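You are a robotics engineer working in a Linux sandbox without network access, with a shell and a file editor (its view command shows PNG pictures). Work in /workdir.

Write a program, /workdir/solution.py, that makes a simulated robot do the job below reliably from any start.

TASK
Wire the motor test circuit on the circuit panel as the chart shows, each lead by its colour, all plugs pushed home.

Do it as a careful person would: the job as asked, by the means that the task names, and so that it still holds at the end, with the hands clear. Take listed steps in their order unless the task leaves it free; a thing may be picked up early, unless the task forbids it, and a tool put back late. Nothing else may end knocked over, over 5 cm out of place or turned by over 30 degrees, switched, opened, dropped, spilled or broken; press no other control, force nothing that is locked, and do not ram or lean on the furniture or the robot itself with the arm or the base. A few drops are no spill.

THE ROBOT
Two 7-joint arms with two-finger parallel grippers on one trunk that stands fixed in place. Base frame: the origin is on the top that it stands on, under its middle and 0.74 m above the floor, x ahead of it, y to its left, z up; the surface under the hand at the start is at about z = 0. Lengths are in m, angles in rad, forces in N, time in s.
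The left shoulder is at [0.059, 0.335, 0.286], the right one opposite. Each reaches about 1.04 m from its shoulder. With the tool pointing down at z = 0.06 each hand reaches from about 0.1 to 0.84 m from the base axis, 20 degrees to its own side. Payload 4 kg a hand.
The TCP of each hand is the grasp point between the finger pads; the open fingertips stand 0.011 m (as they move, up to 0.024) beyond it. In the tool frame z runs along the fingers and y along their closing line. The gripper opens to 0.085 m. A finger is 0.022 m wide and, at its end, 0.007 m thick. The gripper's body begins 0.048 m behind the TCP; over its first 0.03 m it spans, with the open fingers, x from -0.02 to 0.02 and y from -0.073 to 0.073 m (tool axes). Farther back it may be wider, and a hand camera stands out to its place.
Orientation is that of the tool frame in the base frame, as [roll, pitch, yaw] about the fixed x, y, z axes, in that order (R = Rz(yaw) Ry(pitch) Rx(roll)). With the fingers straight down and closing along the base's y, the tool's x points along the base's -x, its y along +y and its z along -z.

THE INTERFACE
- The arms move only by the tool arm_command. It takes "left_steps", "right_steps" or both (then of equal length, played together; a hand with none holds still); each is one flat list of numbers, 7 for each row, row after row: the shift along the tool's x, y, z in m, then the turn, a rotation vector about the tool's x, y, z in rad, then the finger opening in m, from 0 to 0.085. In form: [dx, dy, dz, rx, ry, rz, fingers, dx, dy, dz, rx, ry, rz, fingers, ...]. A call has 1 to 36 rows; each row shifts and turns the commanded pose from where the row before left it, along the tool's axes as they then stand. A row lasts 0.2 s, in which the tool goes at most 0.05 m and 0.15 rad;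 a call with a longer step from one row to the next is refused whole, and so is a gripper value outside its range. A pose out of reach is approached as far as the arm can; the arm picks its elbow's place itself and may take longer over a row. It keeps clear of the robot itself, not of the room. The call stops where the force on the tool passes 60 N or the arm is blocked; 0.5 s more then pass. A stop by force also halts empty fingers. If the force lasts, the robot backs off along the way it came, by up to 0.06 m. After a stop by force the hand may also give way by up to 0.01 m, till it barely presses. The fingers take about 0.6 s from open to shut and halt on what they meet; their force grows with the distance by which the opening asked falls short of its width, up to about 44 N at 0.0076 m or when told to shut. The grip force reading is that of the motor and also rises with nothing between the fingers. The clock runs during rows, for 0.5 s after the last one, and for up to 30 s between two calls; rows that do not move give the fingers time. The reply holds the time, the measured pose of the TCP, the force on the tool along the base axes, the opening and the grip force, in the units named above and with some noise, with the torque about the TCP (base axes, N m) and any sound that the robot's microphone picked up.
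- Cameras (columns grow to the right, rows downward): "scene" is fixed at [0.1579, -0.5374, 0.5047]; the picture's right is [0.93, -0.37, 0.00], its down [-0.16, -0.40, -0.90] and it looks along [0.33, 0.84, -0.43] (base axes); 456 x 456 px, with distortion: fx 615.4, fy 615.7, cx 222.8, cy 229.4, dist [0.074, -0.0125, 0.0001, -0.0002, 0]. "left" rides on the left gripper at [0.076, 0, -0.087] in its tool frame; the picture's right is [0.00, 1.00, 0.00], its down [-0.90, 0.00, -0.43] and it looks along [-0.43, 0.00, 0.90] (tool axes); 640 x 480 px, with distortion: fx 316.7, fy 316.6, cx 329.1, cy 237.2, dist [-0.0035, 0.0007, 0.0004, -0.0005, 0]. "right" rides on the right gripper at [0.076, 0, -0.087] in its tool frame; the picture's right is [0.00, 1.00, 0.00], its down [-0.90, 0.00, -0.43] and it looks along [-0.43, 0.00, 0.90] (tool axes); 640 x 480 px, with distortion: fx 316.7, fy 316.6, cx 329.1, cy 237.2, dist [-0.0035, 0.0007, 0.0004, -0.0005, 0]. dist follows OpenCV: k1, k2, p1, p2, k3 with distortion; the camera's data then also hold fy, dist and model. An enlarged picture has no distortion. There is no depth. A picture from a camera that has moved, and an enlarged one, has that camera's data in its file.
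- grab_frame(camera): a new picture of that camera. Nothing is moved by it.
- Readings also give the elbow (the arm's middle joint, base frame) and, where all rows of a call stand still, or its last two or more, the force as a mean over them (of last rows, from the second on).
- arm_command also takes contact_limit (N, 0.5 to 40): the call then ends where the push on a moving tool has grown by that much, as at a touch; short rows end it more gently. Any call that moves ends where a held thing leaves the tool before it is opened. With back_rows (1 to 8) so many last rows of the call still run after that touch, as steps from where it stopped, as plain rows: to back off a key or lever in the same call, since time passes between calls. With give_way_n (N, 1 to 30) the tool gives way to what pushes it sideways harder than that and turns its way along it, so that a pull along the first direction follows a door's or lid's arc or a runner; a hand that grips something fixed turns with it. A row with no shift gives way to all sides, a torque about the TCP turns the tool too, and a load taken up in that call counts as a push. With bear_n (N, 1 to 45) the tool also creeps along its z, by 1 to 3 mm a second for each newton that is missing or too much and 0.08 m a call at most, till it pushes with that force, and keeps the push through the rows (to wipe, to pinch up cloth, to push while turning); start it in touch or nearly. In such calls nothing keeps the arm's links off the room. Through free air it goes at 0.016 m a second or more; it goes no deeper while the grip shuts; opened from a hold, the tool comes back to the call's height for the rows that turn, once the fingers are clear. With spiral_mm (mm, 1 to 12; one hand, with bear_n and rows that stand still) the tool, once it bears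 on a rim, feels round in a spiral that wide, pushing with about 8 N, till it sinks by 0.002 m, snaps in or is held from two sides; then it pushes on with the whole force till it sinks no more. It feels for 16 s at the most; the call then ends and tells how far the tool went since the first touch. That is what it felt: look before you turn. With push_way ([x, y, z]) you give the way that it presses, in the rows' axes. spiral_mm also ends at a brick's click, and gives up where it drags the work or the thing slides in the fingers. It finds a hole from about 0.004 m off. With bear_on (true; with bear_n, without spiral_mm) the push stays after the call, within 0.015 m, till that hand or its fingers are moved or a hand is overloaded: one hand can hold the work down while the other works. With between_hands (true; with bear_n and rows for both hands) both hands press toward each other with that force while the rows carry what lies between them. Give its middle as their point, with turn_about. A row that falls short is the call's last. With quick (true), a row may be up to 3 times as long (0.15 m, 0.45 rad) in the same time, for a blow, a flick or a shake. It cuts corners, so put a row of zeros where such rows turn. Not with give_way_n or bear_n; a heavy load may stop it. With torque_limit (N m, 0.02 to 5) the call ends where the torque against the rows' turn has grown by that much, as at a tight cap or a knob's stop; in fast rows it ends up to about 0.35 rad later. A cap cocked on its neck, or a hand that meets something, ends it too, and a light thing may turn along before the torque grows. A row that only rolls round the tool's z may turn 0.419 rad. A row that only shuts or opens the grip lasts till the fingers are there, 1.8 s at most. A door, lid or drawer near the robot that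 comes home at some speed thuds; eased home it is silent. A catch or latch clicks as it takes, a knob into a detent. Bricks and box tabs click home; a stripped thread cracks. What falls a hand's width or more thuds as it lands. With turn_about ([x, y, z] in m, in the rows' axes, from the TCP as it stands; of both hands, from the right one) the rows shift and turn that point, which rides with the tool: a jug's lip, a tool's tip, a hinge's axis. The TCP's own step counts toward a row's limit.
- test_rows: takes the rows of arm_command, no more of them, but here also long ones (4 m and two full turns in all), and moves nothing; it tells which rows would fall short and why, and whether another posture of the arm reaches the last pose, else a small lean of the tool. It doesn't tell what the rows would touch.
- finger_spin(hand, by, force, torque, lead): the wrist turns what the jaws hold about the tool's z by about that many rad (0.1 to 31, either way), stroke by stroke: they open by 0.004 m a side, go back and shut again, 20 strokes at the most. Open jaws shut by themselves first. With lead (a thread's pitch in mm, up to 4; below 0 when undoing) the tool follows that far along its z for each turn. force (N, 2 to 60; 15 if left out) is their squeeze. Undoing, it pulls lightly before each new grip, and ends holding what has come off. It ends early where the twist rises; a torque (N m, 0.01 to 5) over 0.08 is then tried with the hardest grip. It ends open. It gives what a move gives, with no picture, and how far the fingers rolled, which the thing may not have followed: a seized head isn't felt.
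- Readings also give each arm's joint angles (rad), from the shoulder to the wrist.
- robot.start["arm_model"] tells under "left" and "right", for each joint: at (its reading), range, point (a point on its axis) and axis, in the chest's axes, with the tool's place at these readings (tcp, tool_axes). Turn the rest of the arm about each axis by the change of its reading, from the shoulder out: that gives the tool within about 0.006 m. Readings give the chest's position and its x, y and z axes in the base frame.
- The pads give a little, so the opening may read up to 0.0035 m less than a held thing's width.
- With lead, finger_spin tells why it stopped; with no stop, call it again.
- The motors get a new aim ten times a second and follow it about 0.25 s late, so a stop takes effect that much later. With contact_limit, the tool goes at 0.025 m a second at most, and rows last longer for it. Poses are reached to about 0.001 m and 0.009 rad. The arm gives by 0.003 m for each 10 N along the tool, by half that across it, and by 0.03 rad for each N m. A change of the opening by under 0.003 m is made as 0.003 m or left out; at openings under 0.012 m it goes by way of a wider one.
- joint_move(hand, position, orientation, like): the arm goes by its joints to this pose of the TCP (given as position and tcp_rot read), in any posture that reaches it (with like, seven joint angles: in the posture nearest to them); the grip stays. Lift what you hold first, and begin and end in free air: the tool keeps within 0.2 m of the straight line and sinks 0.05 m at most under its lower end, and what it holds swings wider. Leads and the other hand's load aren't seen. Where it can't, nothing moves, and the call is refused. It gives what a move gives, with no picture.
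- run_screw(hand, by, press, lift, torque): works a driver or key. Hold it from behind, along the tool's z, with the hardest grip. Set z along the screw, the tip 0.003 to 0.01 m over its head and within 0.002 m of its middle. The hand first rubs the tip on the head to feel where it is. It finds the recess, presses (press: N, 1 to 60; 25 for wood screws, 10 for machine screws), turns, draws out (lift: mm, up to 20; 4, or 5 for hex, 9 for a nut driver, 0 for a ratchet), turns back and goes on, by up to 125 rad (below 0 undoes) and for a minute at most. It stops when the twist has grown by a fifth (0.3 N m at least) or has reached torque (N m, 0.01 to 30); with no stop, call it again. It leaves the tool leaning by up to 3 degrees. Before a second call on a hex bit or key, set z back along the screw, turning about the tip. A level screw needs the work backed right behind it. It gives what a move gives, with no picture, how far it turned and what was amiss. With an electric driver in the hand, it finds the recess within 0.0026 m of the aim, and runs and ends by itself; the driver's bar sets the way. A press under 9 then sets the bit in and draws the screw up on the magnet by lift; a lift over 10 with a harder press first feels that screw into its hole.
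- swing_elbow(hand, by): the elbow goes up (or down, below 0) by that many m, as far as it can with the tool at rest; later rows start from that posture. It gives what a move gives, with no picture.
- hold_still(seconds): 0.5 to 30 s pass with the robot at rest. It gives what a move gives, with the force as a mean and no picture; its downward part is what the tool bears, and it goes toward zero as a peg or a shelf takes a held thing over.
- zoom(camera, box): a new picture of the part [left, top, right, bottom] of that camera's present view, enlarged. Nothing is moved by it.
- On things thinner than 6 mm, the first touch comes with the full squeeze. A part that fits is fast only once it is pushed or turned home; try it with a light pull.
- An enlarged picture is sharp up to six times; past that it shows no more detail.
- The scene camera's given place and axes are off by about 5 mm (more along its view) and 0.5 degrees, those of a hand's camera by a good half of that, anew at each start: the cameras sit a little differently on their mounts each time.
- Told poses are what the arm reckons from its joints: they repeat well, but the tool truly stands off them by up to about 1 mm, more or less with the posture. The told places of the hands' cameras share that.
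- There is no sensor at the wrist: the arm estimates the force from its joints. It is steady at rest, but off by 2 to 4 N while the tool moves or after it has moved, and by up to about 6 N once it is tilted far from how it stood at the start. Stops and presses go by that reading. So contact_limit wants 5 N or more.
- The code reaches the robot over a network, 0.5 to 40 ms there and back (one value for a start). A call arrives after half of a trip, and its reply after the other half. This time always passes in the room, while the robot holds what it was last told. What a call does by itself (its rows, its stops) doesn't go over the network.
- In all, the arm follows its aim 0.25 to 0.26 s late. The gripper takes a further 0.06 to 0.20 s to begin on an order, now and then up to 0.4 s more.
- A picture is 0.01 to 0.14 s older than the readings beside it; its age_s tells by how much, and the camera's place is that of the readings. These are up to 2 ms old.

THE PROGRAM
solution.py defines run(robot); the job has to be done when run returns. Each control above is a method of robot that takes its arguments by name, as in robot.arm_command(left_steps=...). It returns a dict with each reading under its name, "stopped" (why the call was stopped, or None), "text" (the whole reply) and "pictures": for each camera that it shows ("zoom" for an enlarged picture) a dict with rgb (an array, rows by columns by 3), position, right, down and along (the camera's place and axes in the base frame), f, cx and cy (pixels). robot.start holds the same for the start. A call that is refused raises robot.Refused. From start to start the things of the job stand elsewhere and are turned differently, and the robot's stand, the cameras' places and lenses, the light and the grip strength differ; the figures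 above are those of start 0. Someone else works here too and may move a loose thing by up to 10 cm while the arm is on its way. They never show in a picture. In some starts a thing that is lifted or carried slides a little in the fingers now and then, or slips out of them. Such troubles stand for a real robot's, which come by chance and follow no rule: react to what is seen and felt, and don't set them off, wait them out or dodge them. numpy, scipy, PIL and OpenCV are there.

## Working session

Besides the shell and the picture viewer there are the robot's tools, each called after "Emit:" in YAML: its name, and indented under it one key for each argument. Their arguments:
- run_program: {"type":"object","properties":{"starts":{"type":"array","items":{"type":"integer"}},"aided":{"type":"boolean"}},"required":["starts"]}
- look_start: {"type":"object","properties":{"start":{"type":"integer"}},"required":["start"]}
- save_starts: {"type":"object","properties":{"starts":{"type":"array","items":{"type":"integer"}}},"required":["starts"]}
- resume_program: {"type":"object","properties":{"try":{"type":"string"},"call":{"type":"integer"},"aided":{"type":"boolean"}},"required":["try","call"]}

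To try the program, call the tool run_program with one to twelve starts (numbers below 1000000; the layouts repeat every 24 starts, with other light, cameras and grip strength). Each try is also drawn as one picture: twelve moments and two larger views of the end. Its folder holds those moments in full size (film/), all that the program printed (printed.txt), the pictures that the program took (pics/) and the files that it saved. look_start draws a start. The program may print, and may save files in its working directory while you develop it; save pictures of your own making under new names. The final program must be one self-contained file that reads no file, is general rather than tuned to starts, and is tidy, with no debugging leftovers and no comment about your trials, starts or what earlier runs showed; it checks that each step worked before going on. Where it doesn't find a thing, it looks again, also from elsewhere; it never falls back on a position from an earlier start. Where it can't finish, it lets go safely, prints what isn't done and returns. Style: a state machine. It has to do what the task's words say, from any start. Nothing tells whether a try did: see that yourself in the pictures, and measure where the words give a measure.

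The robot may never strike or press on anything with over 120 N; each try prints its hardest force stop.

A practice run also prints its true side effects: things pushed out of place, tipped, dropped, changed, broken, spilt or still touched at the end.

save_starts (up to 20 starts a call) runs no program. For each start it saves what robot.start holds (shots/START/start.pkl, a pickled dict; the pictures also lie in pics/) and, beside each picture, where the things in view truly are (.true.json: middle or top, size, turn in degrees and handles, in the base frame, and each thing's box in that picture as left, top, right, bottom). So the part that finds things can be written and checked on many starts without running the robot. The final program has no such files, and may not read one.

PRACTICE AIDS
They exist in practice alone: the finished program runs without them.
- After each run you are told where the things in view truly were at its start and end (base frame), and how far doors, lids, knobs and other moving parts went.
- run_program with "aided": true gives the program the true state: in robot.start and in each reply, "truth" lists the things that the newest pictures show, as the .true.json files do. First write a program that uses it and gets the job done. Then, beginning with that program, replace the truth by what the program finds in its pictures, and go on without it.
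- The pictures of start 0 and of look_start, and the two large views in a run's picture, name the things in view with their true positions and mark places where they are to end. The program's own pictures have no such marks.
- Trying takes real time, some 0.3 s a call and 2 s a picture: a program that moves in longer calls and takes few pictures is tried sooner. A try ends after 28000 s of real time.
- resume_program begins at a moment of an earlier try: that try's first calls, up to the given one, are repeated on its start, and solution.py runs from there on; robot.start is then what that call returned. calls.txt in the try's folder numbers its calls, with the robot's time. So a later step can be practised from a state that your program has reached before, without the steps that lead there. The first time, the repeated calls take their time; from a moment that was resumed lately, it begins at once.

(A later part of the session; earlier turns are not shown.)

View /workdir/tmp/a.png

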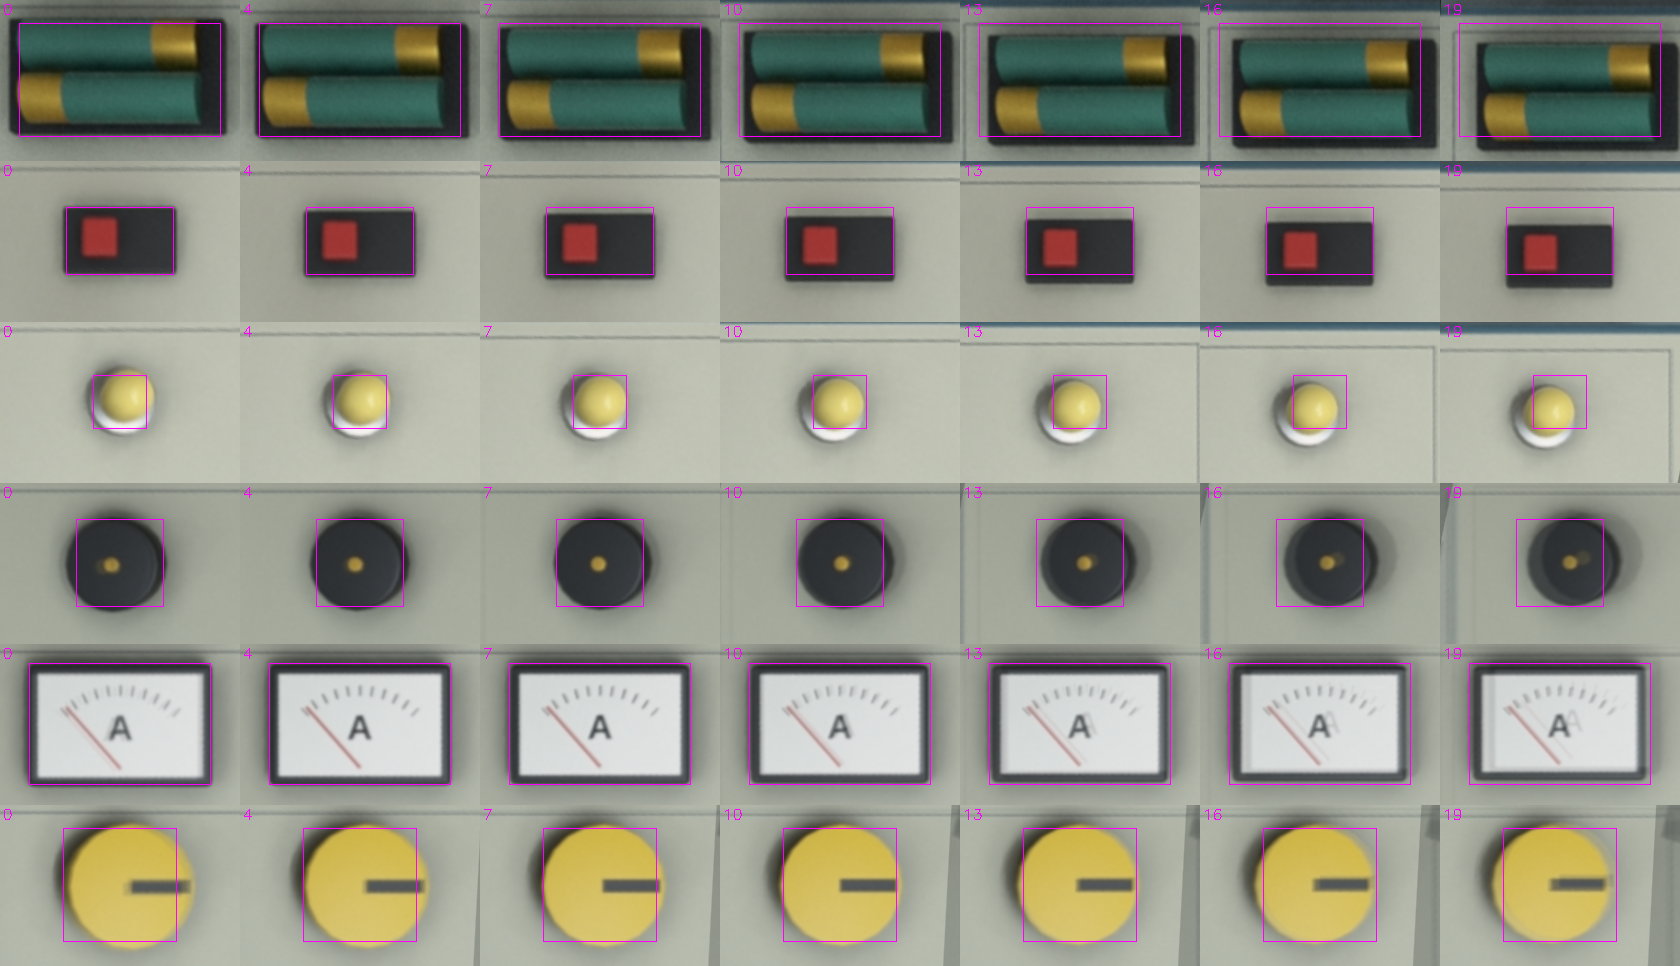

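```bash
cd /workdir; wc -l src/*; cat build.sh; cat src/a_geometry.py src/b_arm.py
```

```text
  182 src/a_geometry.py
  179 src/b_arm.py
  301 src/c_vision.py
  239 src/d_plugs.py
  276 src/e_rig.py
  231 src/f_plans.py
  581 src/g_job.py
 1989 total
#!/bin/bash
# build.sh [dev]
cd /workdir; python - "$@" <<'P'
import glob,sys
s='\n\n\n'.join(open(f).read().strip('\n') for f in sorted(glob.glob('src/*.py')))+'\n'
for extra in sys.argv[1:]: s+=open(extra+'.py').read()
open('solution.py','w').write(s); compile(s,'solution.py','exec'); print(s.count('\n'),'lines')
P
"""Wire the motor test circuit as the chart shows.

A plug lies flat but has to go in upright, so one hand picks it up by the front of
its sleeve, and the other takes it over from behind and pushes it into its socket.
"""
import functools
import heapq
import itertools
from dataclasses import dataclass, field

import cv2
import numpy as np
from scipy.optimize import least_squares
from scipy.spatial.distance import cdist
from scipy.spatial.transform import Rotation

MM = 0.001
UP = np.array([0.0, 0.0, 1.0])
OTHER = {"left": "right", "right": "left"}

# The panel, in its own axes: x to its right, y to its far edge, z up from the table.
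PANEL_HALF = np.array([0.136, 0.099])
FACE = 0.040
PARTS = ("BATTERY", "SWITCH", "LAMP", "BUZZER", "METER", "MOTOR")
SOCKETS = {
    f"{part} {('12' if part == 'SWITCH' else '+-')[pole]}": np.array(
        [0.0861 * (index % 3 - 1) + 0.034 * (pole - 0.5), (0.031, -0.061)[index // 3], FACE])
    for index, part in enumerate(PARTS) for pole in (0, 1)}
COLLAR = 0.0075
# Middle and half size of the part that belongs to each pair of sockets.
PART_PLACES = MM * np.array([(-86, 68, 30, 17), (0, 68, 16, 10), (86, 68, 8, 8),
                             (-86, -24, 13, 13), (0, -24, 27, 18), (86, -24, 17, 17)])

# The chart is a leaning card with a drawing of the panel; its origin is under its middle.
CHART_WIDTH, CHART_LENGTH, CHART_SLOPE = 0.42, 0.30, np.radians(62)
DRAWING_MIDDLE, DRAWING_SCALE = np.array([-0.0592, 0.1442, 0]), 1.106

PIN, PLUG_BODY, SLEEVE = 0.016, 0.035, 0.011
FINGERTIP = 0.024


class Trouble(Exception):
    """A step did not work."""


# ---------------------------------------------------------------- geometry

def unit(vector):
    return vector / np.linalg.norm(vector, axis=-1, keepdims=True)


def heading(degrees, down=0.0):
    """The direction with this azimuth that points so many degrees downward."""
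    a, b = np.radians(degrees), np.radians(down)
    return np.array([np.cos(a) * np.cos(b), np.sin(a) * np.cos(b), -np.sin(b)])


def azimuth(vector):
    return np.degrees(np.arctan2(vector[1], vector[0]))


def angle_between(a, b):
    return np.degrees(np.arccos(np.clip(unit(a) @ unit(b), -1, 1)))


def rotate(vector, axis, degrees):
    return Rotation.from_rotvec(np.radians(degrees) * axis).apply(vector)


def across(vector, axis):
    """The direction at right angles to axis that is nearest to vector."""
    return unit(vector - axis * (axis @ vector) + 1e-9)


def frame(origin, z, x):
    """The pose at origin with this z axis, and with its x axis as near to x as it can be."""
    z = unit(np.asarray(z, float))
    x = across(x, z)
    pose = np.eye(4)
    pose[:3] = np.column_stack([x, np.cross(z, x), z, origin])
    return pose


def motion(shift=(0, 0, 0), turn=(0, 0, 0)):
    pose = np.eye(4)
    pose[:3, :3] = cv2.Rodrigues(np.asarray(turn, float))[0]
    pose[:3, 3] = shift
    return pose


def on_table(x, y, yaw):
    return motion((x, y, 0), (0, 0, yaw))


def shifted(pose, offset):
    moved = pose.copy()
    moved[:3, 3] += offset
    return moved


def inverse(pose):
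    return np.linalg.inv(pose)


def place(pose, points):
    return np.asarray(points) @ pose[:3, :3].T + pose[:3, 3]


def turn_of(matrix):
    return Rotation.from_matrix(matrix).as_rotvec()


def gap(a, b):
    """Distance and angle (rad) between two poses."""
    cosine = (np.trace(a[:3, :3].T @ b[:3, :3]) - 1) / 2
    return np.linalg.norm(a[:3, 3] - b[:3, 3]), np.arccos(np.clip(cosine, -1, 1))


def box_distance(points, boxes):
    """Signed distance from each point to the nearest of the boxes, given as (low, high)."""
    x, y, z = (np.abs(points[..., axis, None] - boxes[:, :, axis].mean(1)) - np.ptp(boxes[:, :, axis], axis=1) / 2
               for axis in range(3))
    outside = np.sqrt(np.maximum(x, 0) ** 2 + np.maximum(y, 0) ** 2 + np.maximum(z, 0) ** 2)
    return (outside + np.minimum(np.maximum(np.maximum(x, y), z), 0)).min(-1)


def segment_distance(points, a, b):
    share = np.clip((points - a) @ (b - a) / ((b - a) @ (b - a)), 0, 1)
    return np.linalg.norm(points - a - share[..., None] * (b - a), axis=-1)


def box_points(boxes, spacing):
    """Points along the edges of the boxes."""
    found = []
    for low, high in boxes:
        counts = np.ceil((high - low) / spacing).astype(int) + 1
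        grid = np.stack(np.meshgrid(*map(np.linspace, low, high, counts)), -1).reshape(-1, 3)
        found.append(grid[(np.isclose(grid, low) | np.isclose(grid, high)).sum(1) >= 2])
    return np.vstack(found)


def tilt_and_yaw(pose):
    """A tool's orientation as a tilt from straight down, and a yaw before that tilt."""
    z = pose[:3, 2]
    axis = np.cross(-UP, z)
    tilt = axis * np.arctan2(np.linalg.norm(axis), -z[2]) / max(np.linalg.norm(axis), 1e-9)
    return tilt, np.radians(azimuth(Rotation.from_rotvec(-tilt).apply(pose[:3, 0])))


def sweep(start, end, pace=0.04, long_way=False):
    """Poses, one for each row, that lead straight from start to end and ease in and out."""
    (tilt0, yaw0), (tilt1, yaw1) = tilt_and_yaw(start), tilt_and_yaw(end)
    yaw = (yaw1 - yaw0 + np.pi) % (2 * np.pi) - np.pi
    if long_way:
        yaw -= np.copysign(2 * np.pi, yaw)
    rows = max(gap(start, end)[0] / pace, np.hypot(yaw, np.linalg.norm(tilt1 - tilt0)) / 0.125)
    steps = np.r_[0.5, np.ones(int(rows)), 0.5] if rows > 1 else np.ones(1)
    share = (np.cumsum(steps) / steps.sum())[:, None]
    turns = (Rotation.from_rotvec(tilt0 + share * (tilt1 - tilt0))
             * Rotation.from_rotvec((yaw0 + share * yaw) * UP))
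    poses = np.tile(np.eye(4), (len(share), 1, 1))
    poses[:, :3, :3] = turns.as_matrix() @ np.diag([1.0, -1.0, -1.0])
    poses[:, :3, 3] = start[:3, 3] + share * (end[:3, 3] - start[:3, 3])
    return list(poses)


def chain(*poses, pace=0.025):
    return [step for a, b in zip(poses, poses[1:]) for step in sweep(a, b, pace)]


def climb(score, start, spread, rounds=12, crowd=120):
    """The parameters near start at which score, a function of many of them at once, is highest."""
    noise = np.random.default_rng(0).standard_normal((rounds, crowd // 2, len(start)))
    middle, cover = np.array(start, float), np.diag(np.square(spread))
    for draws in noise:
        steps = np.vstack([draws, -draws]) @ np.linalg.cholesky(cover).T
        best = steps[np.argsort(-score(middle + steps))[:crowd // 7]]
        middle = middle + best.mean(0)
        cover = 0.8 * best.T @ best / len(best) + 0.2 * cover
    return middle


# ---------------------------------------------------------------- the robot's body and the room

CAMERA = frame((0.0756, 0, -0.0865), (-0.4304, 0, 0.9026), np.array([0.0, 1.0, 0.0]))
FINGER_BOXES = 4


def gripper_boxes(opening):
    """The gripper in tool axes; the first boxes are the fingers."""
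    half, spread = opening / 2 / MM, 0.13 * (opening / MM - 11)
    boxes = [((-x, min(side * (half + inner), side * (half + outer)), back),
              (x, max(side * (half + inner), side * (half + outer)), front))
             for x, inner, outer, back, front in
             ((11, 0, 7, -13.5, 24), (8, 7, 14, -13.5, 18), (14, 0, 30, -35, -13.5))
             for side in (-1, 1)]
    boxes += [((-17, -53 - spread, -50), (17, 53 + spread, -35)),
              ((-17, -63 - spread, -75), (17, 63 + spread, -50)),
              ((-20, -43, -100), (20, 43, -48)), ((-38, -38, -170), (38, 38, -100)),
              ((-53, -17, -118), (-30, 17, -82)), ((61, -14, -114), (97, 14, -82)),
              ((30, -45, -163), (76, 45, -133))]
    return np.array(boxes) * MM


NARROW = 0.021
HAND_BOXES = gripper_boxes(NARROW)
FINGER_POINTS = box_points(HAND_BOXES[:FINGER_BOXES], 0.011)
HAND_POINTS = box_points(HAND_BOXES[FINGER_BOXES:], 0.045)
# The arm's thickness at the points of its skeleton; the elbow and the wrist stand out.
LINK_RADII = MM * np.array([50, 47, 47, 47, 47, 47, 55, 75, 55, 47, 47, 47, 50, 62, 50, 42, 42, 42])
SKELETON = np.column_stack([np.interp(np.arange(18), (0, 7, 13, 17), knot) for knot in np.eye(4)])


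class Arm:
    """The kinematics of one arm."""

    def __init__(self, model, chest):
        self.at = np.array(model["at"])
        self.low, self.high = np.array(model["range"]).T
        self.points = place(chest, model["point"])
        self.axes = unit(np.array(model["axis"]) @ chest[:3, :3].T)
        x, _, z = np.array(model["tool_axes"])
        self.tool = chest @ frame(model["tcp"], z, x)
        self.skew = np.cross(self.axes[:, None], -np.eye(3))
        self.skew_twice = self.skew @ self.skew

    def forward(self, joints):
        """The tool's pose, and a point on each joint's axis and that axis."""
        change = (joints - self.at)[:, None, None]
        links = np.tile(np.eye(4), (8, 1, 1))
        links[1:, :3, :3] += np.sin(change) * self.skew + (1 - np.cos(change)) * self.skew_twice
        links[1:, :3, 3] = self.points - (links[1:, :3, :3] @ self.points[..., None])[..., 0]
        for index in range(2, 8):
            links[index] = links[index - 1] @ links[index]
        turns = links[:7, :3, :3]
        points = (turns @ self.points[..., None])[..., 0] + links[:7, :3, 3]
        return links[7] @ self.tool, points, (turns @ self.axes[..., None])[..., 0]

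    @staticmethod
    def jacobian(tool, points, axes):
        arms = tool[:3, 3] - points
        sway = axes[:, [1, 2, 0]] * arms[:, [2, 0, 1]] - axes[:, [2, 0, 1]] * arms[:, [1, 2, 0]]
        return np.hstack([sway, axes]).T

    def follow(self, joints, poses, strict=True):
        """The last joint angles and the skeletons along these poses; None if the arm can't.

        Unless strict, only the last pose has to be reached.
        """
        skeletons = []
        tool, points, axes = self.forward(joints)
        margin = min(0.07, (joints - self.low).min() - 0.01, (self.high - joints).min() - 0.01)
        for pose in poses:
            before = joints
            for _ in range(2 + (pose is poses[-1])):
                error = np.concatenate([pose[:3, 3] - tool[:3, 3],
                                        cv2.Rodrigues(pose[:3, :3] @ tool[:3, :3].T)[0].ravel()])
                jacobian = self.jacobian(tool, points, axes)
                joints = joints + jacobian.T @ np.linalg.solve(jacobian @ jacobian.T + 1e-5 * np.eye(6), error)
                tool, points, axes = self.forward(joints)
            if (strict or pose is poses[-1]) and (
                    np.linalg.norm(pose[:3, 3] - tool[:3, 3]) > MM or joints[3] < 0.3
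                    or strict and np.abs(joints - before).max() > 0.6
                    or (joints < self.low + margin).any() or (joints > self.high - margin).any()):
                return None
            skeletons.append(self.skeleton(tool, points))
        return joints, np.array(skeletons)

    def swing(self, joints):
        """The skeletons while the elbow goes up as far as it can with the tool at rest."""
        rest, skeletons = self.forward(joints)[0], []
        for _ in range(40):
            tool, points, axes = self.forward(joints)
            idle = np.linalg.svd(self.jacobian(tool, points, axes))[2][-1]
            rise = np.cross(axes[:3], points[3] - points[:3])[:, 2] @ idle[:3]
            if abs(rise) < 0.012 or not (followed := self.follow(joints + 0.08 * np.sign(rise) * idle, [rest])):
                break
            joints = followed[0]
            if (joints < self.low + 0.1).any() or (joints > self.high - 0.1).any():
                break
            skeletons.append(followed[1][0])
        return np.array(skeletons)

    @staticmethod
    def skeleton(tool, points):
        """Points along the links, from the shoulder to the gripper's flange."""
        return SKELETON @ np.array([points[1], points[3], points[5], tool[:3, 3] - 0.15 * tool[:3, 2]])

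    def within_reach(self, poses):
        wrists = poses[..., :3, 3] - 0.31 * poses[..., :3, 2]
        return np.abs(np.linalg.norm(wrists - self.points[1], axis=-1) - 0.488) < 0.232


@dataclass
class Stance:
    """How an arm stands."""
    hand: str
    joints: np.ndarray
    pose: np.ndarray
    skeleton: np.ndarray

    def screens(self):
        """The arm's links as boxes that hide things from a camera."""
        knots = self.skeleton[[0, 7, 13, 17]]
        return [(frame(a, b - a, UP), np.array([[[-0.045, -0.045, 0], [0.045, 0.045, np.linalg.norm(b - a)]]]))
                for a, b in zip(knots, knots[1:])]


PANEL_BOX = np.array([[[*-PANEL_HALF, -0.1], [*PANEL_HALF, FACE]]])
PART_BOXES = np.array([[(x - a, y - b, 0), (x + a, y + b, FACE + 0.016)] for x, y, a, b in PART_PLACES])
CHART_FACE = motion(turn=(CHART_SLOPE, 0, 0))
PANEL_FACE = motion(FACE * UP)


@dataclass
class Room:
    """What is known of the things that the robot has to keep clear of."""
    panel: np.ndarray = None
    chart: np.ndarray = None
    walls: dict = field(default_factory=dict)

    def socket(self, name):
        return place(self.panel, SOCKETS[name])

    def screens(self):
        """The panel and the chart as boxes that hide things from a camera."""
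        boxes = ((self.panel, np.eye(4), PANEL_BOX - 0.002 * UP),
                 (self.chart, CHART_FACE, np.array([[[-0.21, 0, -0.01], [0.21, CHART_LENGTH, -0.002]]])))
        return [(pose @ face, box) for pose, face, box in boxes if pose is not None]

    def wall_distance(self, name, points):
        normal, offset = self.walls[name]
        return offset - points @ normal

    def ground_distance(self, points):
        """Distance to the table and the panel."""
        distance = points[..., 2]
        if self.panel is not None and distance.min() < 0.14:
            local = place(inverse(self.panel), points)
            distance = np.minimum(distance, box_distance(local, PANEL_BOX))
            distance = np.minimum(distance, box_distance(local, PART_BOXES) - 0.003)
        return distance

    def chart_distance(self, points):
        local = place(inverse(self.chart @ CHART_FACE), points)
        above = points[..., 2] - CHART_LENGTH * np.sin(CHART_SLOPE)
        return np.max([local[..., 2], np.abs(local[..., 0]) - CHART_WIDTH / 2, above], axis=0)

    def side_distance(self, points):
        """Distance to the robot's mast, the chart, the walls and the shelf on the back wall."""
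        distances = [segment_distance(points, np.zeros(3), np.array([-0.13, 0, 1.0])) - 0.06]
        distances += [self.wall_distance(name, points) for name in self.walls]
        if self.chart is not None:
            distances.append(self.chart_distance(points))
        if len(self.walls) == 2:
            beyond = np.array([self.wall_distance("back", points) - 0.31, 0.63 - points[..., 2],
                               0.52 - self.wall_distance("left", points)])
            distances.append(np.linalg.norm(np.maximum(beyond, 0), axis=0) + np.minimum(beyond.max(0), 0))
        return np.min(distances, axis=0)
```

```bash
cd /workdir; cat src/g_job.py
```

```text
# ---------------------------------------------------------------- the job

@dataclass
class Errand:
    """One plug on its way to a socket."""
    colour: str
    socket: str
    plug: Plug
    pinch: Pinch = None
    direct: bool = True


class Job:
    """The state machine: each state is a method that gives the next state."""

    MOST_STEPS, MOST_TROUBLES = 400, 40

    def __init__(self, robot):
        self.room = Room()
        self.rig = Rig(robot, self.room)
        self.planner = Planner(self.rig)
        self.wiring = None
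        self.seated = {}
        self.loose = {}
        self.views = []
        self.errand = None
        self.holder, self.held = None, None
        self.failed = []
        self.unchecked = []

    def run(self):
        state, troubles = self.survey, 0
        for _ in range(self.MOST_STEPS):
            try:
                state = state()
            except Trouble as trouble:
                troubles += 1
                print(f"{state.__name__}: {trouble}")
                state = self.recover if self.wiring else state
            if state is None or troubles > self.MOST_TROUBLES:
                break
        self.finish()

    # ------------------------------------------------------------ what is known

    @property
    def standing(self):
        return [Plug(self.room.socket(name), -UP) for name in self.seated]

    def other_plugs(self, plug=None):
        return self.standing + [each for plugs in self.loose.values() for each in plugs if each is not plug]

    def open_sockets(self, colour):
        return sorted((name for name in self.wiring[colour] if name not in self.seated),
                      key=lambda name: SOCKETS[name][0])

    def colour_of(self, socket):
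        return next(colour for colour, ends in self.wiring.items() if socket in ends)

    def leash(self, colour):
        """The top of a lead's seated plug and how far the other plug may go from it."""
        for name in self.wiring[colour]:
            if name in self.seated:
                return self.room.socket(name) + PLUG_BODY * UP, LEASH
        return None

    @property
    def socket_points(self):
        return place(self.room.panel, SOCKET_POINTS)

    def check_hold(self):
        if not 0.004 < self.rig.width(self.holder) < 0.0155:
            raise Trouble(f"the {self.holder} hand does not hold the {self.errand.colour} plug")

    # ------------------------------------------------------------ getting to know the room

    def survey(self):
        """Find the walls, the panel and the chart, roughly."""
        rig, room = self.rig, self.room
        for hand in OTHER:
            rig.grip(hand, NARROW)
        starts = {hand: rig.pose(hand) for hand in OTHER}
        shifts = ((0, 0, 0), (-0.07, 0, 0), (0, -0.1, 0), (-0.07, -0.1, 0), (0, 0.08, 0), (0.04, -0.2, 0))
        for shift, hand in itertools.product(shifts, OTHER):
            if any(shift):
                found = rig.route(rig.stance(hand), shifted(starts[hand], shift), rig.stance(OTHER[hand]))
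                if not found or hand == "left" and shift[1] > 0:
                    continue
                rig.move(hand, found[0])
            view = rig.look(hand)
            if hand == "left":
                self.find_walls(view)
            if hand == "right" or any(shift):
                room.panel = search_panel(view) if room.panel is None else room.panel
                room.chart = search_chart(view) if room.chart is None else room.chart
            if room.panel is not None and room.chart is not None and len(room.walls) == 2:
                return self.calibrate
        raise Trouble("the walls, the panel and the chart were not all found")

    def find_walls(self, view):
        walls = self.room.walls
        if "left" not in walls:
            if not (wall := find_wall(view, np.arange(86, 94.1, 0.5), (view.eye[1] + 0.05, 1.0), (-0.62, -0.1))):
                return
            walls["left"] = wall
        normal, offset = walls["left"]
        if "back" not in walls:
            if wall := find_wall(view, [azimuth(normal) - 90], (0.55, 0.95), (offset - 0.35, offset - 0.02)):
                walls["back"] = wall

    def calibrate(self):
        """Measure how the cameras sit on the hands, from several views of the sockets."""
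        rig, room, sightings = self.rig, self.room, []
        for hand, tops in (("right", (180, 90, 0)), ("left", (90, 0, -90))):
            if np.linalg.norm(rig.pose(OTHER[hand])[:2, 3] - room.panel[:2, 3]) < 0.3:
                rig.make_room(OTHER[hand], room.panel[:3, 3])
            for top in tops:
                if rig.take_view(hand, self.socket_points, -UP, 0.27, heading(top)):
                    view = rig.look(hand, self.socket_points, 0.03)
                    pose = search_panel(view, room.panel)
                    pose = search_panel(rig.look(hand)) if pose is None else pose
                    if pose is not None:
                        if gap(pose, room.panel)[0] > 0.02:
                            sightings.clear()
                        room.panel = pose
                        sightings.append((hand, view, panel_collars(view, pose)))
            rig.raise_elbow(hand)
        counts = [sum(np.isfinite(pixels).sum() // 2 for each, _, pixels in sightings if each == hand)
                  for hand in OTHER]
        if min(counts) < 14:
            raise Trouble("too few sockets were seen")
        mounts, panel, miss = calibrate(sightings, room.panel)
        if miss > 0.2 * MM:
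            raise Trouble("the views of the panel disagree")
        rig.mount, room.panel = mounts, panel
        return self.read

    def read(self):
        """Read from the chart which lead joins which sockets."""
        rig, room = self.rig, self.room
        for hand, turn, down in (("left", -15, 45), ("right", 10, 45), ("right", 20, 30), ("left", -25, 30)):
            dots = place(room.chart @ CHART_FACE, DOT_POINTS)
            corners = place(room.chart @ CHART_FACE, grid((-0.2, 0.2), (0.01, 0.25)).reshape(-1, 3))
            sight = heading(azimuth(room.chart[:3, 1]) + turn, down)
            if not rig.take_view(hand, np.vstack([dots, dots, corners]), sight, 0.34):
                rig.make_room(hand, dots.mean(0))
                continue
            view = rig.look(hand, corners, 0.02)
            chart = search_chart(view)
            if chart is not None:
                room.chart, self.wiring = chart, read_chart(view, chart)
            if self.wiring:
                print("chart:", "; ".join(f"{colour} {a} to {b}" for colour, (a, b) in self.wiring.items()))
                return self.watch
            rig.make_room(hand, dots.mean(0))
        raise Trouble("the chart could not be read")

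    # ------------------------------------------------------------ choosing a plug

    def zones(self):
        """Patches of the table to look over, the likeliest first."""
        x, y = self.room.panel[:2, 3]
        beside = (y + PANEL_HALF[0] + self.room.walls["left"][1]) / 2 - 0.03
        patch = grid(np.linspace(-1, 1, 5), np.linspace(-1, 1, 5)).reshape(-1, 3)
        for middle, half in (((0.34, beside, 0), 0.17), ((x, y + 0.08, FACE), 0.14), ((0.22, beside, 0), 0.12),
                             ((0.5, beside, 0), 0.12), ((x, y - 0.1, FACE), 0.15), ((0.34, beside, 0), 0.1)):
            points = middle + half * patch
            yield points[(self.room.side_distance(points) > 0.02) & (self.room.ground_distance(points) > -MM)]

    def look_over(self, points):
        """Views of these points from both hands."""
        rig = self.rig
        sights = {"right": heading(75, 48), "left": heading(-60, 80)}
        for hand in OTHER:
            rig.raise_elbow(hand)
        stuck = [hand for hand in OTHER if not rig.take_view(hand, points, sights[hand], 0.38)]
        for hand in stuck:
            rig.take_view(hand, points, sights[hand], 0.34)
        views = [rig.look(hand, points, 0.05) for hand in OTHER]
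        if self.panel_has_moved(views):
            views = [rig.look(hand, points, 0.05) for hand in OTHER]
        return views

    def panel_has_moved(self, views):
        """Follow the panel if these views show it at another place."""
        before = self.room.panel
        if max(view.shows(self.socket_points).sum() for view in views) < 4:
            return False
        poses = (fit_pose(view, before, SOCKET_POINTS, panel_collars(view, before)) for view in views)
        if any(pose is not None and gap(pose, before)[0] < 0.004 for pose in poses):
            return False
        self.relocate_panel(*OTHER)
        return gap(self.room.panel, before)[0] > 0.004

    def relocate_panel(self, *hands):
        """Measure the panel's pose anew with the first of these hands' cameras that shows it."""
        for points, hand in itertools.product((self.socket_points, None), hands):
            pose = locate_panel(self.rig.look(hand, points, 0.02), self.room.panel)
            if pose is not None:
                self.room.panel = pose
                return

    def watch(self):
        """Find the loose plugs and choose the next one."""
        if self.unchecked:
            return self.inspect
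        if len(self.seated) == 2 * len(self.wiring):
            return None
        started = [colour for colour in self.wiring if len(self.open_sockets(colour)) == 1]
        for round_, points in enumerate(itertools.chain(self.zones(), self.zones())):
            self.views = self.look_over(points)
            self.loose = {colour: find_plugs(self.views, colour, self.room, self.standing)[:count]
                          for colour in self.wiring if (count := len(self.open_sockets(colour)))}
            self.errand = self.choose(started if started and round_ < 3 else list(self.loose))
            if self.errand:
                return self.approach
        self.unchecked = [name for colour in self.wiring for name in self.open_sockets(colour)]
        self.failed.clear()
        raise Trouble("no plug was found that a hand can take")

    def crowding(self, colour, plug):
        """How much of other leads lies on and beside a plug's sleeve."""
        aside = unit(np.cross(plug.axis, UP))
        points = plug.at(np.arange(-0.016, 0.03, 0.002))[:, None] + np.outer(np.arange(-7, 8) * 0.002, aside)
        return sum(self.views[0].sample(self.views[0].tint(other), points).mean()
                   for other in COLOURS if other != colour)

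    def choose(self, colours):
        """An errand for one of these leads: straight to a socket if that can be done, else to a better place."""
        def cost(colour, plug):
            return (np.linalg.norm(plug.middle - self.room.panel[:3, 3]) + 2 * self.crowding(colour, plug)
                    - 0.3 * plug.match + 0.15 * len(self.failures_near(plug)))

        plugs = sorted(((colour, plug) for colour in colours for plug in self.loose[colour]),
                       key=lambda pair: cost(*pair))
        for direct, margin in ((True, MM), (False, MM), (True, -0.008), (False, -0.008)):
            for colour, plug in plugs:
                socket = self.open_sockets(colour)[0]
                if pinch := self.find_pinch(colour, socket, plug, direct, margin):
                    return Errand(colour, socket, plug, pinch, direct)
        return None

    def failures_near(self, plug):
        return [pinch for each, pinch in self.failed if np.linalg.norm(each.middle - plug.middle) < 0.015]

    def has_room(self, plug, grip, margin):
        """Whether the gripper keeps this margin to the other plugs on its last way to a grip."""
        return grip is not None and plug_clearance([grip, grip @ motion(-0.012 * UP)],
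                                                   self.other_plugs(plug)) >= margin

    def find_pinch(self, colour, socket, plug, direct, margin):
        rig, failed, tries = self.rig, self.failures_near(plug), {hand: 0 for hand in OTHER}
        if direct and sum(pinch.bite == BITE for pinch in failed) >= 2:
            return None
        aside = functools.cache(lambda hand: (rig.way_out(hand, plug.front) or (None, rig.stance(hand)))[1])
        for pinch in pinches(plug, direct):
            if pinch in failed or tries[pinch.hand] >= 8:
                continue
            grip, stance = pinch.pose(plug, self.room), rig.stance(pinch.hand)
            if not self.has_room(plug, grip, margin) or not self.planner.reach_down(stance, grip, None):
                continue
            tries[pinch.hand] += 1
            taker = rig.stance(OTHER[pinch.hand])
            found = (self.planner.reach_down(stance, grip, taker)
                     or self.planner.reach_down(stance, grip, taker := aside(taker.hand)))
            if found and (not direct or self.planner.meeting(found[1], between_jaws(plug.moved(inverse(grip))),
                                                             taker, socket, self.standing, self.leash(colour))):
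                return pinch
        return None

    # ------------------------------------------------------------ moving a plug

    def with_room(self, hand, point, plan):
        """What plan, a function of both arms' stances, gives; the other hand makes room if need be."""
        rig = self.rig
        if not (found := plan(rig.stance(hand), rig.stance(OTHER[hand]))):
            rig.make_room(OTHER[hand], point)
            if not (found := plan(rig.stance(hand), rig.stance(OTHER[hand]))):
                rig.raise_elbow(hand)
                found = plan(rig.stance(hand), rig.stance(OTHER[hand]))
        return found

    def approach(self):
        """Go over the chosen plug and look at it closely; choose anew if it lies otherwise."""
        rig, room = self.rig, self.room
        for _ in range(3):
            errand, seen = self.errand, self.errand.plug
            hand, grip = errand.pinch.hand, errand.pinch.pose(seen, room)
            self.failed.append((seen, errand.pinch))
            found = self.with_room(hand, seen.front, lambda arm, other: self.planner.reach_down(arm, grip, other))
            if not found:
                raise Trouble("the way to the plug is not free")
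            rig.move(hand, found[0])
            views = [rig.look(hand, seen.ends, 0.02), *self.views]
            plugs = find_plugs(views, errand.colour, room, self.standing, seen)
            if not plugs:
                raise Trouble(f"the {errand.colour} plug is not where it was seen")
            errand.plug = plug = min(plugs, key=lambda each: np.linalg.norm(each.ends - seen.ends))
            self.loose[errand.colour] = [plug] + [
                each for each in self.loose[errand.colour]
                if each is not seen and np.linalg.norm(each.middle - plug.middle) > 0.009]
            if np.linalg.norm(plug.ends - seen.ends, axis=1).max() > 0.015:
                self.failed.pop()
            elif (grip := errand.pinch.pose(plug, room)) is not None and self.with_room(
                    hand, plug.front, lambda arm, other: rig.trace(arm, chain(arm.pose, grip), other)):
                return self.pick
            rig.back_off(hand)
            self.errand = self.choose([errand.colour])
            if not self.errand:
                break
        raise Trouble("no grip was found for the plug")

    def pick(self):
        """Take the plug under the hand and lift it."""
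        rig, errand, hand = self.rig, self.errand, self.errand.pinch.hand
        grip = errand.pinch.pose(errand.plug, self.room)
        rig.line(hand, grip @ motion(-0.016 * UP), 0.02)
        if rig.play(hand, sweep(rig.pose(hand), grip, 0.004), contact_limit=8):
            rig.line(hand, rig.pose(hand) @ motion(-1.5 * MM * UP))
        held = between_jaws(errand.plug.moved(inverse(rig.pose(hand))))
        if held.at(min(errand.pinch.bite, 0.011))[2] > FINGERTIP + MM:
            raise Trouble("the fingers landed on something")
        rig.grip(hand, 0)
        if not 0.004 < rig.width(hand) < 0.0128:
            raise Trouble(f"the fingers did not shut on the {errand.colour} plug alone")
        self.holder, self.held = hand, held
        rig.move(hand, chain(rig.pose(hand), grip @ HOVER, raised(grip @ HOVER), pace=0.02))
        self.check_hold()
        if errand.direct:
            return self.hand_over
        self.failed.pop()
        return self.lay_down

    def measure_held(self, first):
        """Where the held plug is, trusting the first hand's camera most; None if it is not seen."""
        rig, pose = self.rig, self.rig.pose(self.holder)
        expected = self.held.moved(pose)
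        views = [rig.look(hand, expected.ends, 0.012) for hand in (first, OTHER[first])]
        plug = refit_plug(views, self.errand.colour, expected, pose[:3, 1])
        if plug is not None:
            self.held = between_jaws(plug.moved(inverse(pose)))
        return plug

    def view_from_side(self, sign=1):
        """Let the free hand's camera see the held plug along the line of the jaws."""
        rig, pose, hand = self.rig, self.rig.pose(self.holder), OTHER[self.holder]
        side = pose[:3, 1] * np.sign(pose[:3, 1] @ (pose[:3, 3] - rig.pose(hand)[:3, 3]))
        watched = self.held.moved(pose).at(np.linspace(-0.04, 0.005, 6))
        rig.take_view(hand, watched, heading(azimuth(side) + 25 * (sign < 0), 35 + 10 * (sign < 0)), 0.25)

    def takeover_grip(self, twist, plug):
        """The taker's path to just behind the held plug, and its grip; or None."""
        rig, giver = self.rig, self.rig.stance(self.holder)
        taker = rig.stance(OTHER[self.holder])
        for lean in (20, 15, 10, 5):
            if (grip := Takeover(twist, lean).pose(self.held)) is not None:
                grip = shifted(giver.pose @ grip, plug.front - place(giver.pose, self.held.front))
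                path = chain(taker.pose, grip @ APPROACH, grip @ motion((0.004, 0, -0.012)), pace=0.02)
                if rig.trace(taker, path + [grip], giver):
                    return path, grip
        return None

    def hand_over(self):
        """Pass the plug to the other hand, which takes it from behind."""
        rig, errand, giver, taker = self.rig, self.errand, self.holder, OTHER[self.holder]
        twists = []
        for _ in range(3):
            takeovers = sorted(TAKEOVERS, key=lambda each: twists.count(each.twist))[:len(TAKEOVERS) - len(twists)]
            meeting = self.with_room(giver, rig.pose(giver)[:3, 3], lambda arm, other: self.planner.meeting(
                arm, self.held, other, errand.socket, self.standing, self.leash(errand.colour), takeovers))
            if not meeting:
                raise Trouble("the hands cannot meet")
            rig.move(giver, meeting.path)
            self.check_hold()
            rig.go(taker, rig.pose(giver) @ meeting.takeover.pose(self.held) @ APPROACH)
            if not (plug := self.measure_held(taker)):
                twists += [meeting.takeover.twist] * 2
            elif found := self.takeover_grip(meeting.takeover.twist, plug):
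                break
            rig.back_off(taker)
        else:
            raise Trouble(f"the {errand.colour} plug is not offered well")
        path, grip = found
        rig.move(taker, path)
        rig.line(taker, grip, 0.004, contact_limit=9)
        rig.trim(taker, grip)
        held = between_jaws(plug.moved(inverse(rig.pose(taker))))
        rig.grip(taker, 0)
        if not 0.007 < rig.width(taker) < 0.0135:
            raise Trouble(f"the {taker} hand missed the plug")
        self.holder, self.held = taker, held
        rig.grip(giver, NARROW)
        rig.line(giver, rig.pose(giver) @ HOVER, 0.02)
        self.check_hold()
        self.failed.pop()
        return self.insert

    def insert(self):
        """Carry the plug over its socket, push it home and let it go."""
        rig, errand, hand = self.rig, self.errand, self.holder
        tried = []
        for attempt in range(6):
            socket = self.room.socket(errand.socket)
            found = self.with_room(hand, socket, lambda arm, other: self.planner.insertion(
                arm, self.held, errand.socket, self.standing, other, self.leash(errand.colour), tried[1:]))
            if not found:
                break
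            path, camera = found
            rig.move(hand, path)
            self.check_hold()
            self.view_from_side((-1) ** attempt)
            self.relocate_panel(hand, OTHER[hand])
            if np.linalg.norm(self.room.socket(errand.socket) - socket) > 0.01 or not self.measure_held(hand):
                continue
            if not rig.trace(rig.stance(hand), chain(rig.pose(hand), self.over_socket(0, camera)), None):
                continue
            self.unchecked = [errand.socket]
            if self.feel_in(camera, len(tried)) and self.push_home(len(tried)):
                return self.let_stand
            self.draw_out()
            tried.append(camera)
        self.failed.append((errand.plug, errand.pinch))
        raise Trouble(f"the {errand.colour} plug did not go into {errand.socket}")

    def over_socket(self, height, camera):
        return self.planner.upright(self.held, self.errand.socket, height, camera)

    @property
    def held_height(self):
        return place(self.rig.pose(self.holder), self.held.front)[2] - FACE

    def feel_in(self, camera, failures):
        """Lower the pin into its socket; tells whether it got down to it.

        After a failure the pin first circles outward just over the face, to push cords aside.
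        """
        rig, hand, above = self.rig, self.holder, self.over_socket(PIN + 0.006, camera)
        rig.line(hand, above, 0.015)
        rig.trim(hand, above)
        if failures:
            low, reach = self.over_socket(PIN + 0.0014, camera), min(0.008 + 0.002 * failures, 0.012)
            circles = [shifted(low, min(turn / 360, 1) * reach * heading(turn)) for turn in range(0, 740, 20)]
            rig.play(hand, circles, contact_limit=8)
            rig.move(hand, chain(rig.pose(hand), shifted(rig.pose(hand), 0.005 * UP), above))
            rig.trim(hand, above)
        rig.snapped = False
        rig.play(hand, sweep(rig.pose(hand), self.over_socket(PIN - 0.005, camera), 0.003), contact_limit=7)
        return self.held_height < PIN + 0.0025

    def push_home(self, failures=0):
        """Press the held plug down; it is home when it has snapped in or is seen to sit on the face."""
        rig, hand = self.rig, self.holder
        rig.command(hand, [np.zeros(6)] * 4, push_way=self.held.axis.tolist(), spiral_mm=3 + min(failures, 2),
                    bear_n=26 if failures < 2 else 33)
        self.check_hold()
        return rig.snapped or self.held_height < 0.002 and self.measure_held(hand) and self.held_height < 0.0012

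    def draw_out(self):
        """Take a plug that is not home out of its socket again."""
        rig, pose = self.rig, self.rig.pose(self.holder)
        rig.move(self.holder, chain(pose, shifted(pose, 0.02 * UP), pace=0.005)
                 + chain(shifted(pose, 0.02 * UP), shifted(pose, 0.07 * UP), pace=0.015))
        self.check_hold()
        self.unchecked = []

    def let_stand(self):
        """Let go of a plug that is home; after the last one, all are to be checked."""
        self.seated[self.errand.socket] = self.errand.colour
        self.unchecked = list(self.seated) if len(self.seated) == 2 * len(self.wiring) else []
        print(f"{self.errand.colour} plug is in {self.errand.socket}")
        self.release()
        return self.watch

    def release(self):
        """Open the holding hand and draw it back, away from the cord."""
        rig, hand = self.rig, self.holder
        rig.grip(hand, NARROW)
        self.holder = self.held = None
        pose = rig.pose(hand)
        path = chain(pose, pose @ motion((0.004, 0, -0.03)), raised(pose @ motion((0.02, 0, -0.08))), pace=0.02)
        if rig.trace(rig.stance(hand), path, rig.stance(OTHER[hand])):
            rig.move(hand, path)
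        rig.back_off(hand)

    def lay_down(self):
        """Put the held plug down at a place where it is easy to take."""
        rig, errand, hand = self.rig, self.errand, self.holder
        found = self.with_room(hand, rig.pose(hand)[:3, 3], lambda arm, other: self.planner.laying(
            arm, self.held, other, self.other_plugs(errand.plug), self.leash(errand.colour),
            [plug for plug, _ in self.failed]))
        if found:
            rig.move(hand, found[0])
            rig.play(hand, sweep(rig.pose(hand), found[1], 0.004), contact_limit=7)
        self.release()
        return self.watch

    def recover(self):
        """Free the hands after a step has failed."""
        rig = self.rig
        if self.holder and (rig.width(self.holder) < 0.004 or self.unchecked):
            self.holder = self.held = None
        for hand in sorted(OTHER, key=lambda each: each == self.holder):
            if hand != self.holder:
                rig.grip(hand, NARROW)
            rig.back_off(hand)
        return self.lay_down if self.holder else self.watch

    # ------------------------------------------------------------ the end

    def inspect(self):
        """Look whether plugs stand in the sockets that are still to be checked, and are home."""
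        rig, room, heights, looks = self.rig, self.room, {}, 0
        for hand, turn, down in (("right", 35, 48), ("left", -45, 48), ("right", 80, 42), ("left", -80, 42),
                                 ("right", 0, 55), ("left", 0, 55)):
            doubtful = [name for name in self.unchecked if heights.get(name, 1) > 0.0035]
            if not doubtful:
                break
            points = np.array([room.socket(name) + height * UP for name in doubtful for height in (0.003, 0.03)])
            sight = heading(azimuth(room.panel[:3, 1]) + turn, down)
            rig.make_room(OTHER[hand], room.panel[:3, 3])
            if not rig.take_view(hand, points, sight, 0.28):
                continue
            looks += 1
            self.relocate_panel(hand)
            for name in doubtful:
                view = rig.look(hand, Plug(room.socket(name), -UP).ends, 0.015)
                if (height := standing_height(view, self.colour_of(name), room.socket(name))) is not None:
                    heights[name] = min(height, heights.get(name, 1))
        if not looks:
            raise Trouble("the sockets cannot be seen")
        for name in self.unchecked:
            self.seated[name] = self.colour_of(name)
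            if heights.get(name, 1) > 0.0035:
                del self.seated[name]
        self.unchecked = [name for name, height in heights.items() if height > 0.0035]
        if not self.unchecked:
            return self.watch
        name = self.unchecked[0]
        self.errand = Errand(self.colour_of(name), name, Plug(room.socket(name) + heights[name] * UP, -UP))
        return self.press

    def press(self):
        """Take a plug that stands in its socket without being home, and push it down."""
        rig, errand = self.rig, self.errand
        self.held = Plug(np.array([0.003, 0, FINGERTIP + 0.012]), heading(0, -75))
        for hand, camera in itertools.product(("right", "left"), range(0, 360, 45)):
            grip = self.over_socket(errand.plug.front[2] - FACE, camera)
            if self.has_room(errand.plug, grip, 0.002) and self.planner.reach_down(rig.stance(hand), grip, None):
                if found := self.with_room(hand, errand.plug.front,
                                           lambda arm, other: self.planner.reach_down(arm, grip, other)):
                    break
        else:
            raise Trouble(f"the plug in {errand.socket} cannot be reached")
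        rig.move(hand, found[0] + chain(grip @ HOVER, grip @ motion(-0.03 * UP)))
        rig.line(hand, grip, 0.004, contact_limit=8)
        rig.grip(hand, 0)
        self.holder, rig.snapped = hand, False
        self.check_hold()
        if self.push_home():
            return self.let_stand
        self.draw_out()
        return self.insert

    def finish(self):
        """Leave the hands empty and clear, and tell what is not done."""
        for step in (self.recover, self.lay_down, self.release):
            if self.room.panel is not None and (self.holder or step == self.recover):
                try:
                    step()
                except Trouble as trouble:
                    print(f"finish: {trouble}")
        missing = [f"{colour} plug in {name}" for colour in self.wiring or () for name in self.open_sockets(colour)]
        missing += [f"check of {name}" for name in self.unchecked]
        if not self.wiring:
            print("not done: the chart was not read, and no lead is wired")
        else:
            print(f"not done: {', '.join(missing)}" if missing else "done: all plugs are home")


def run(robot):
    Job(robot).run()
```

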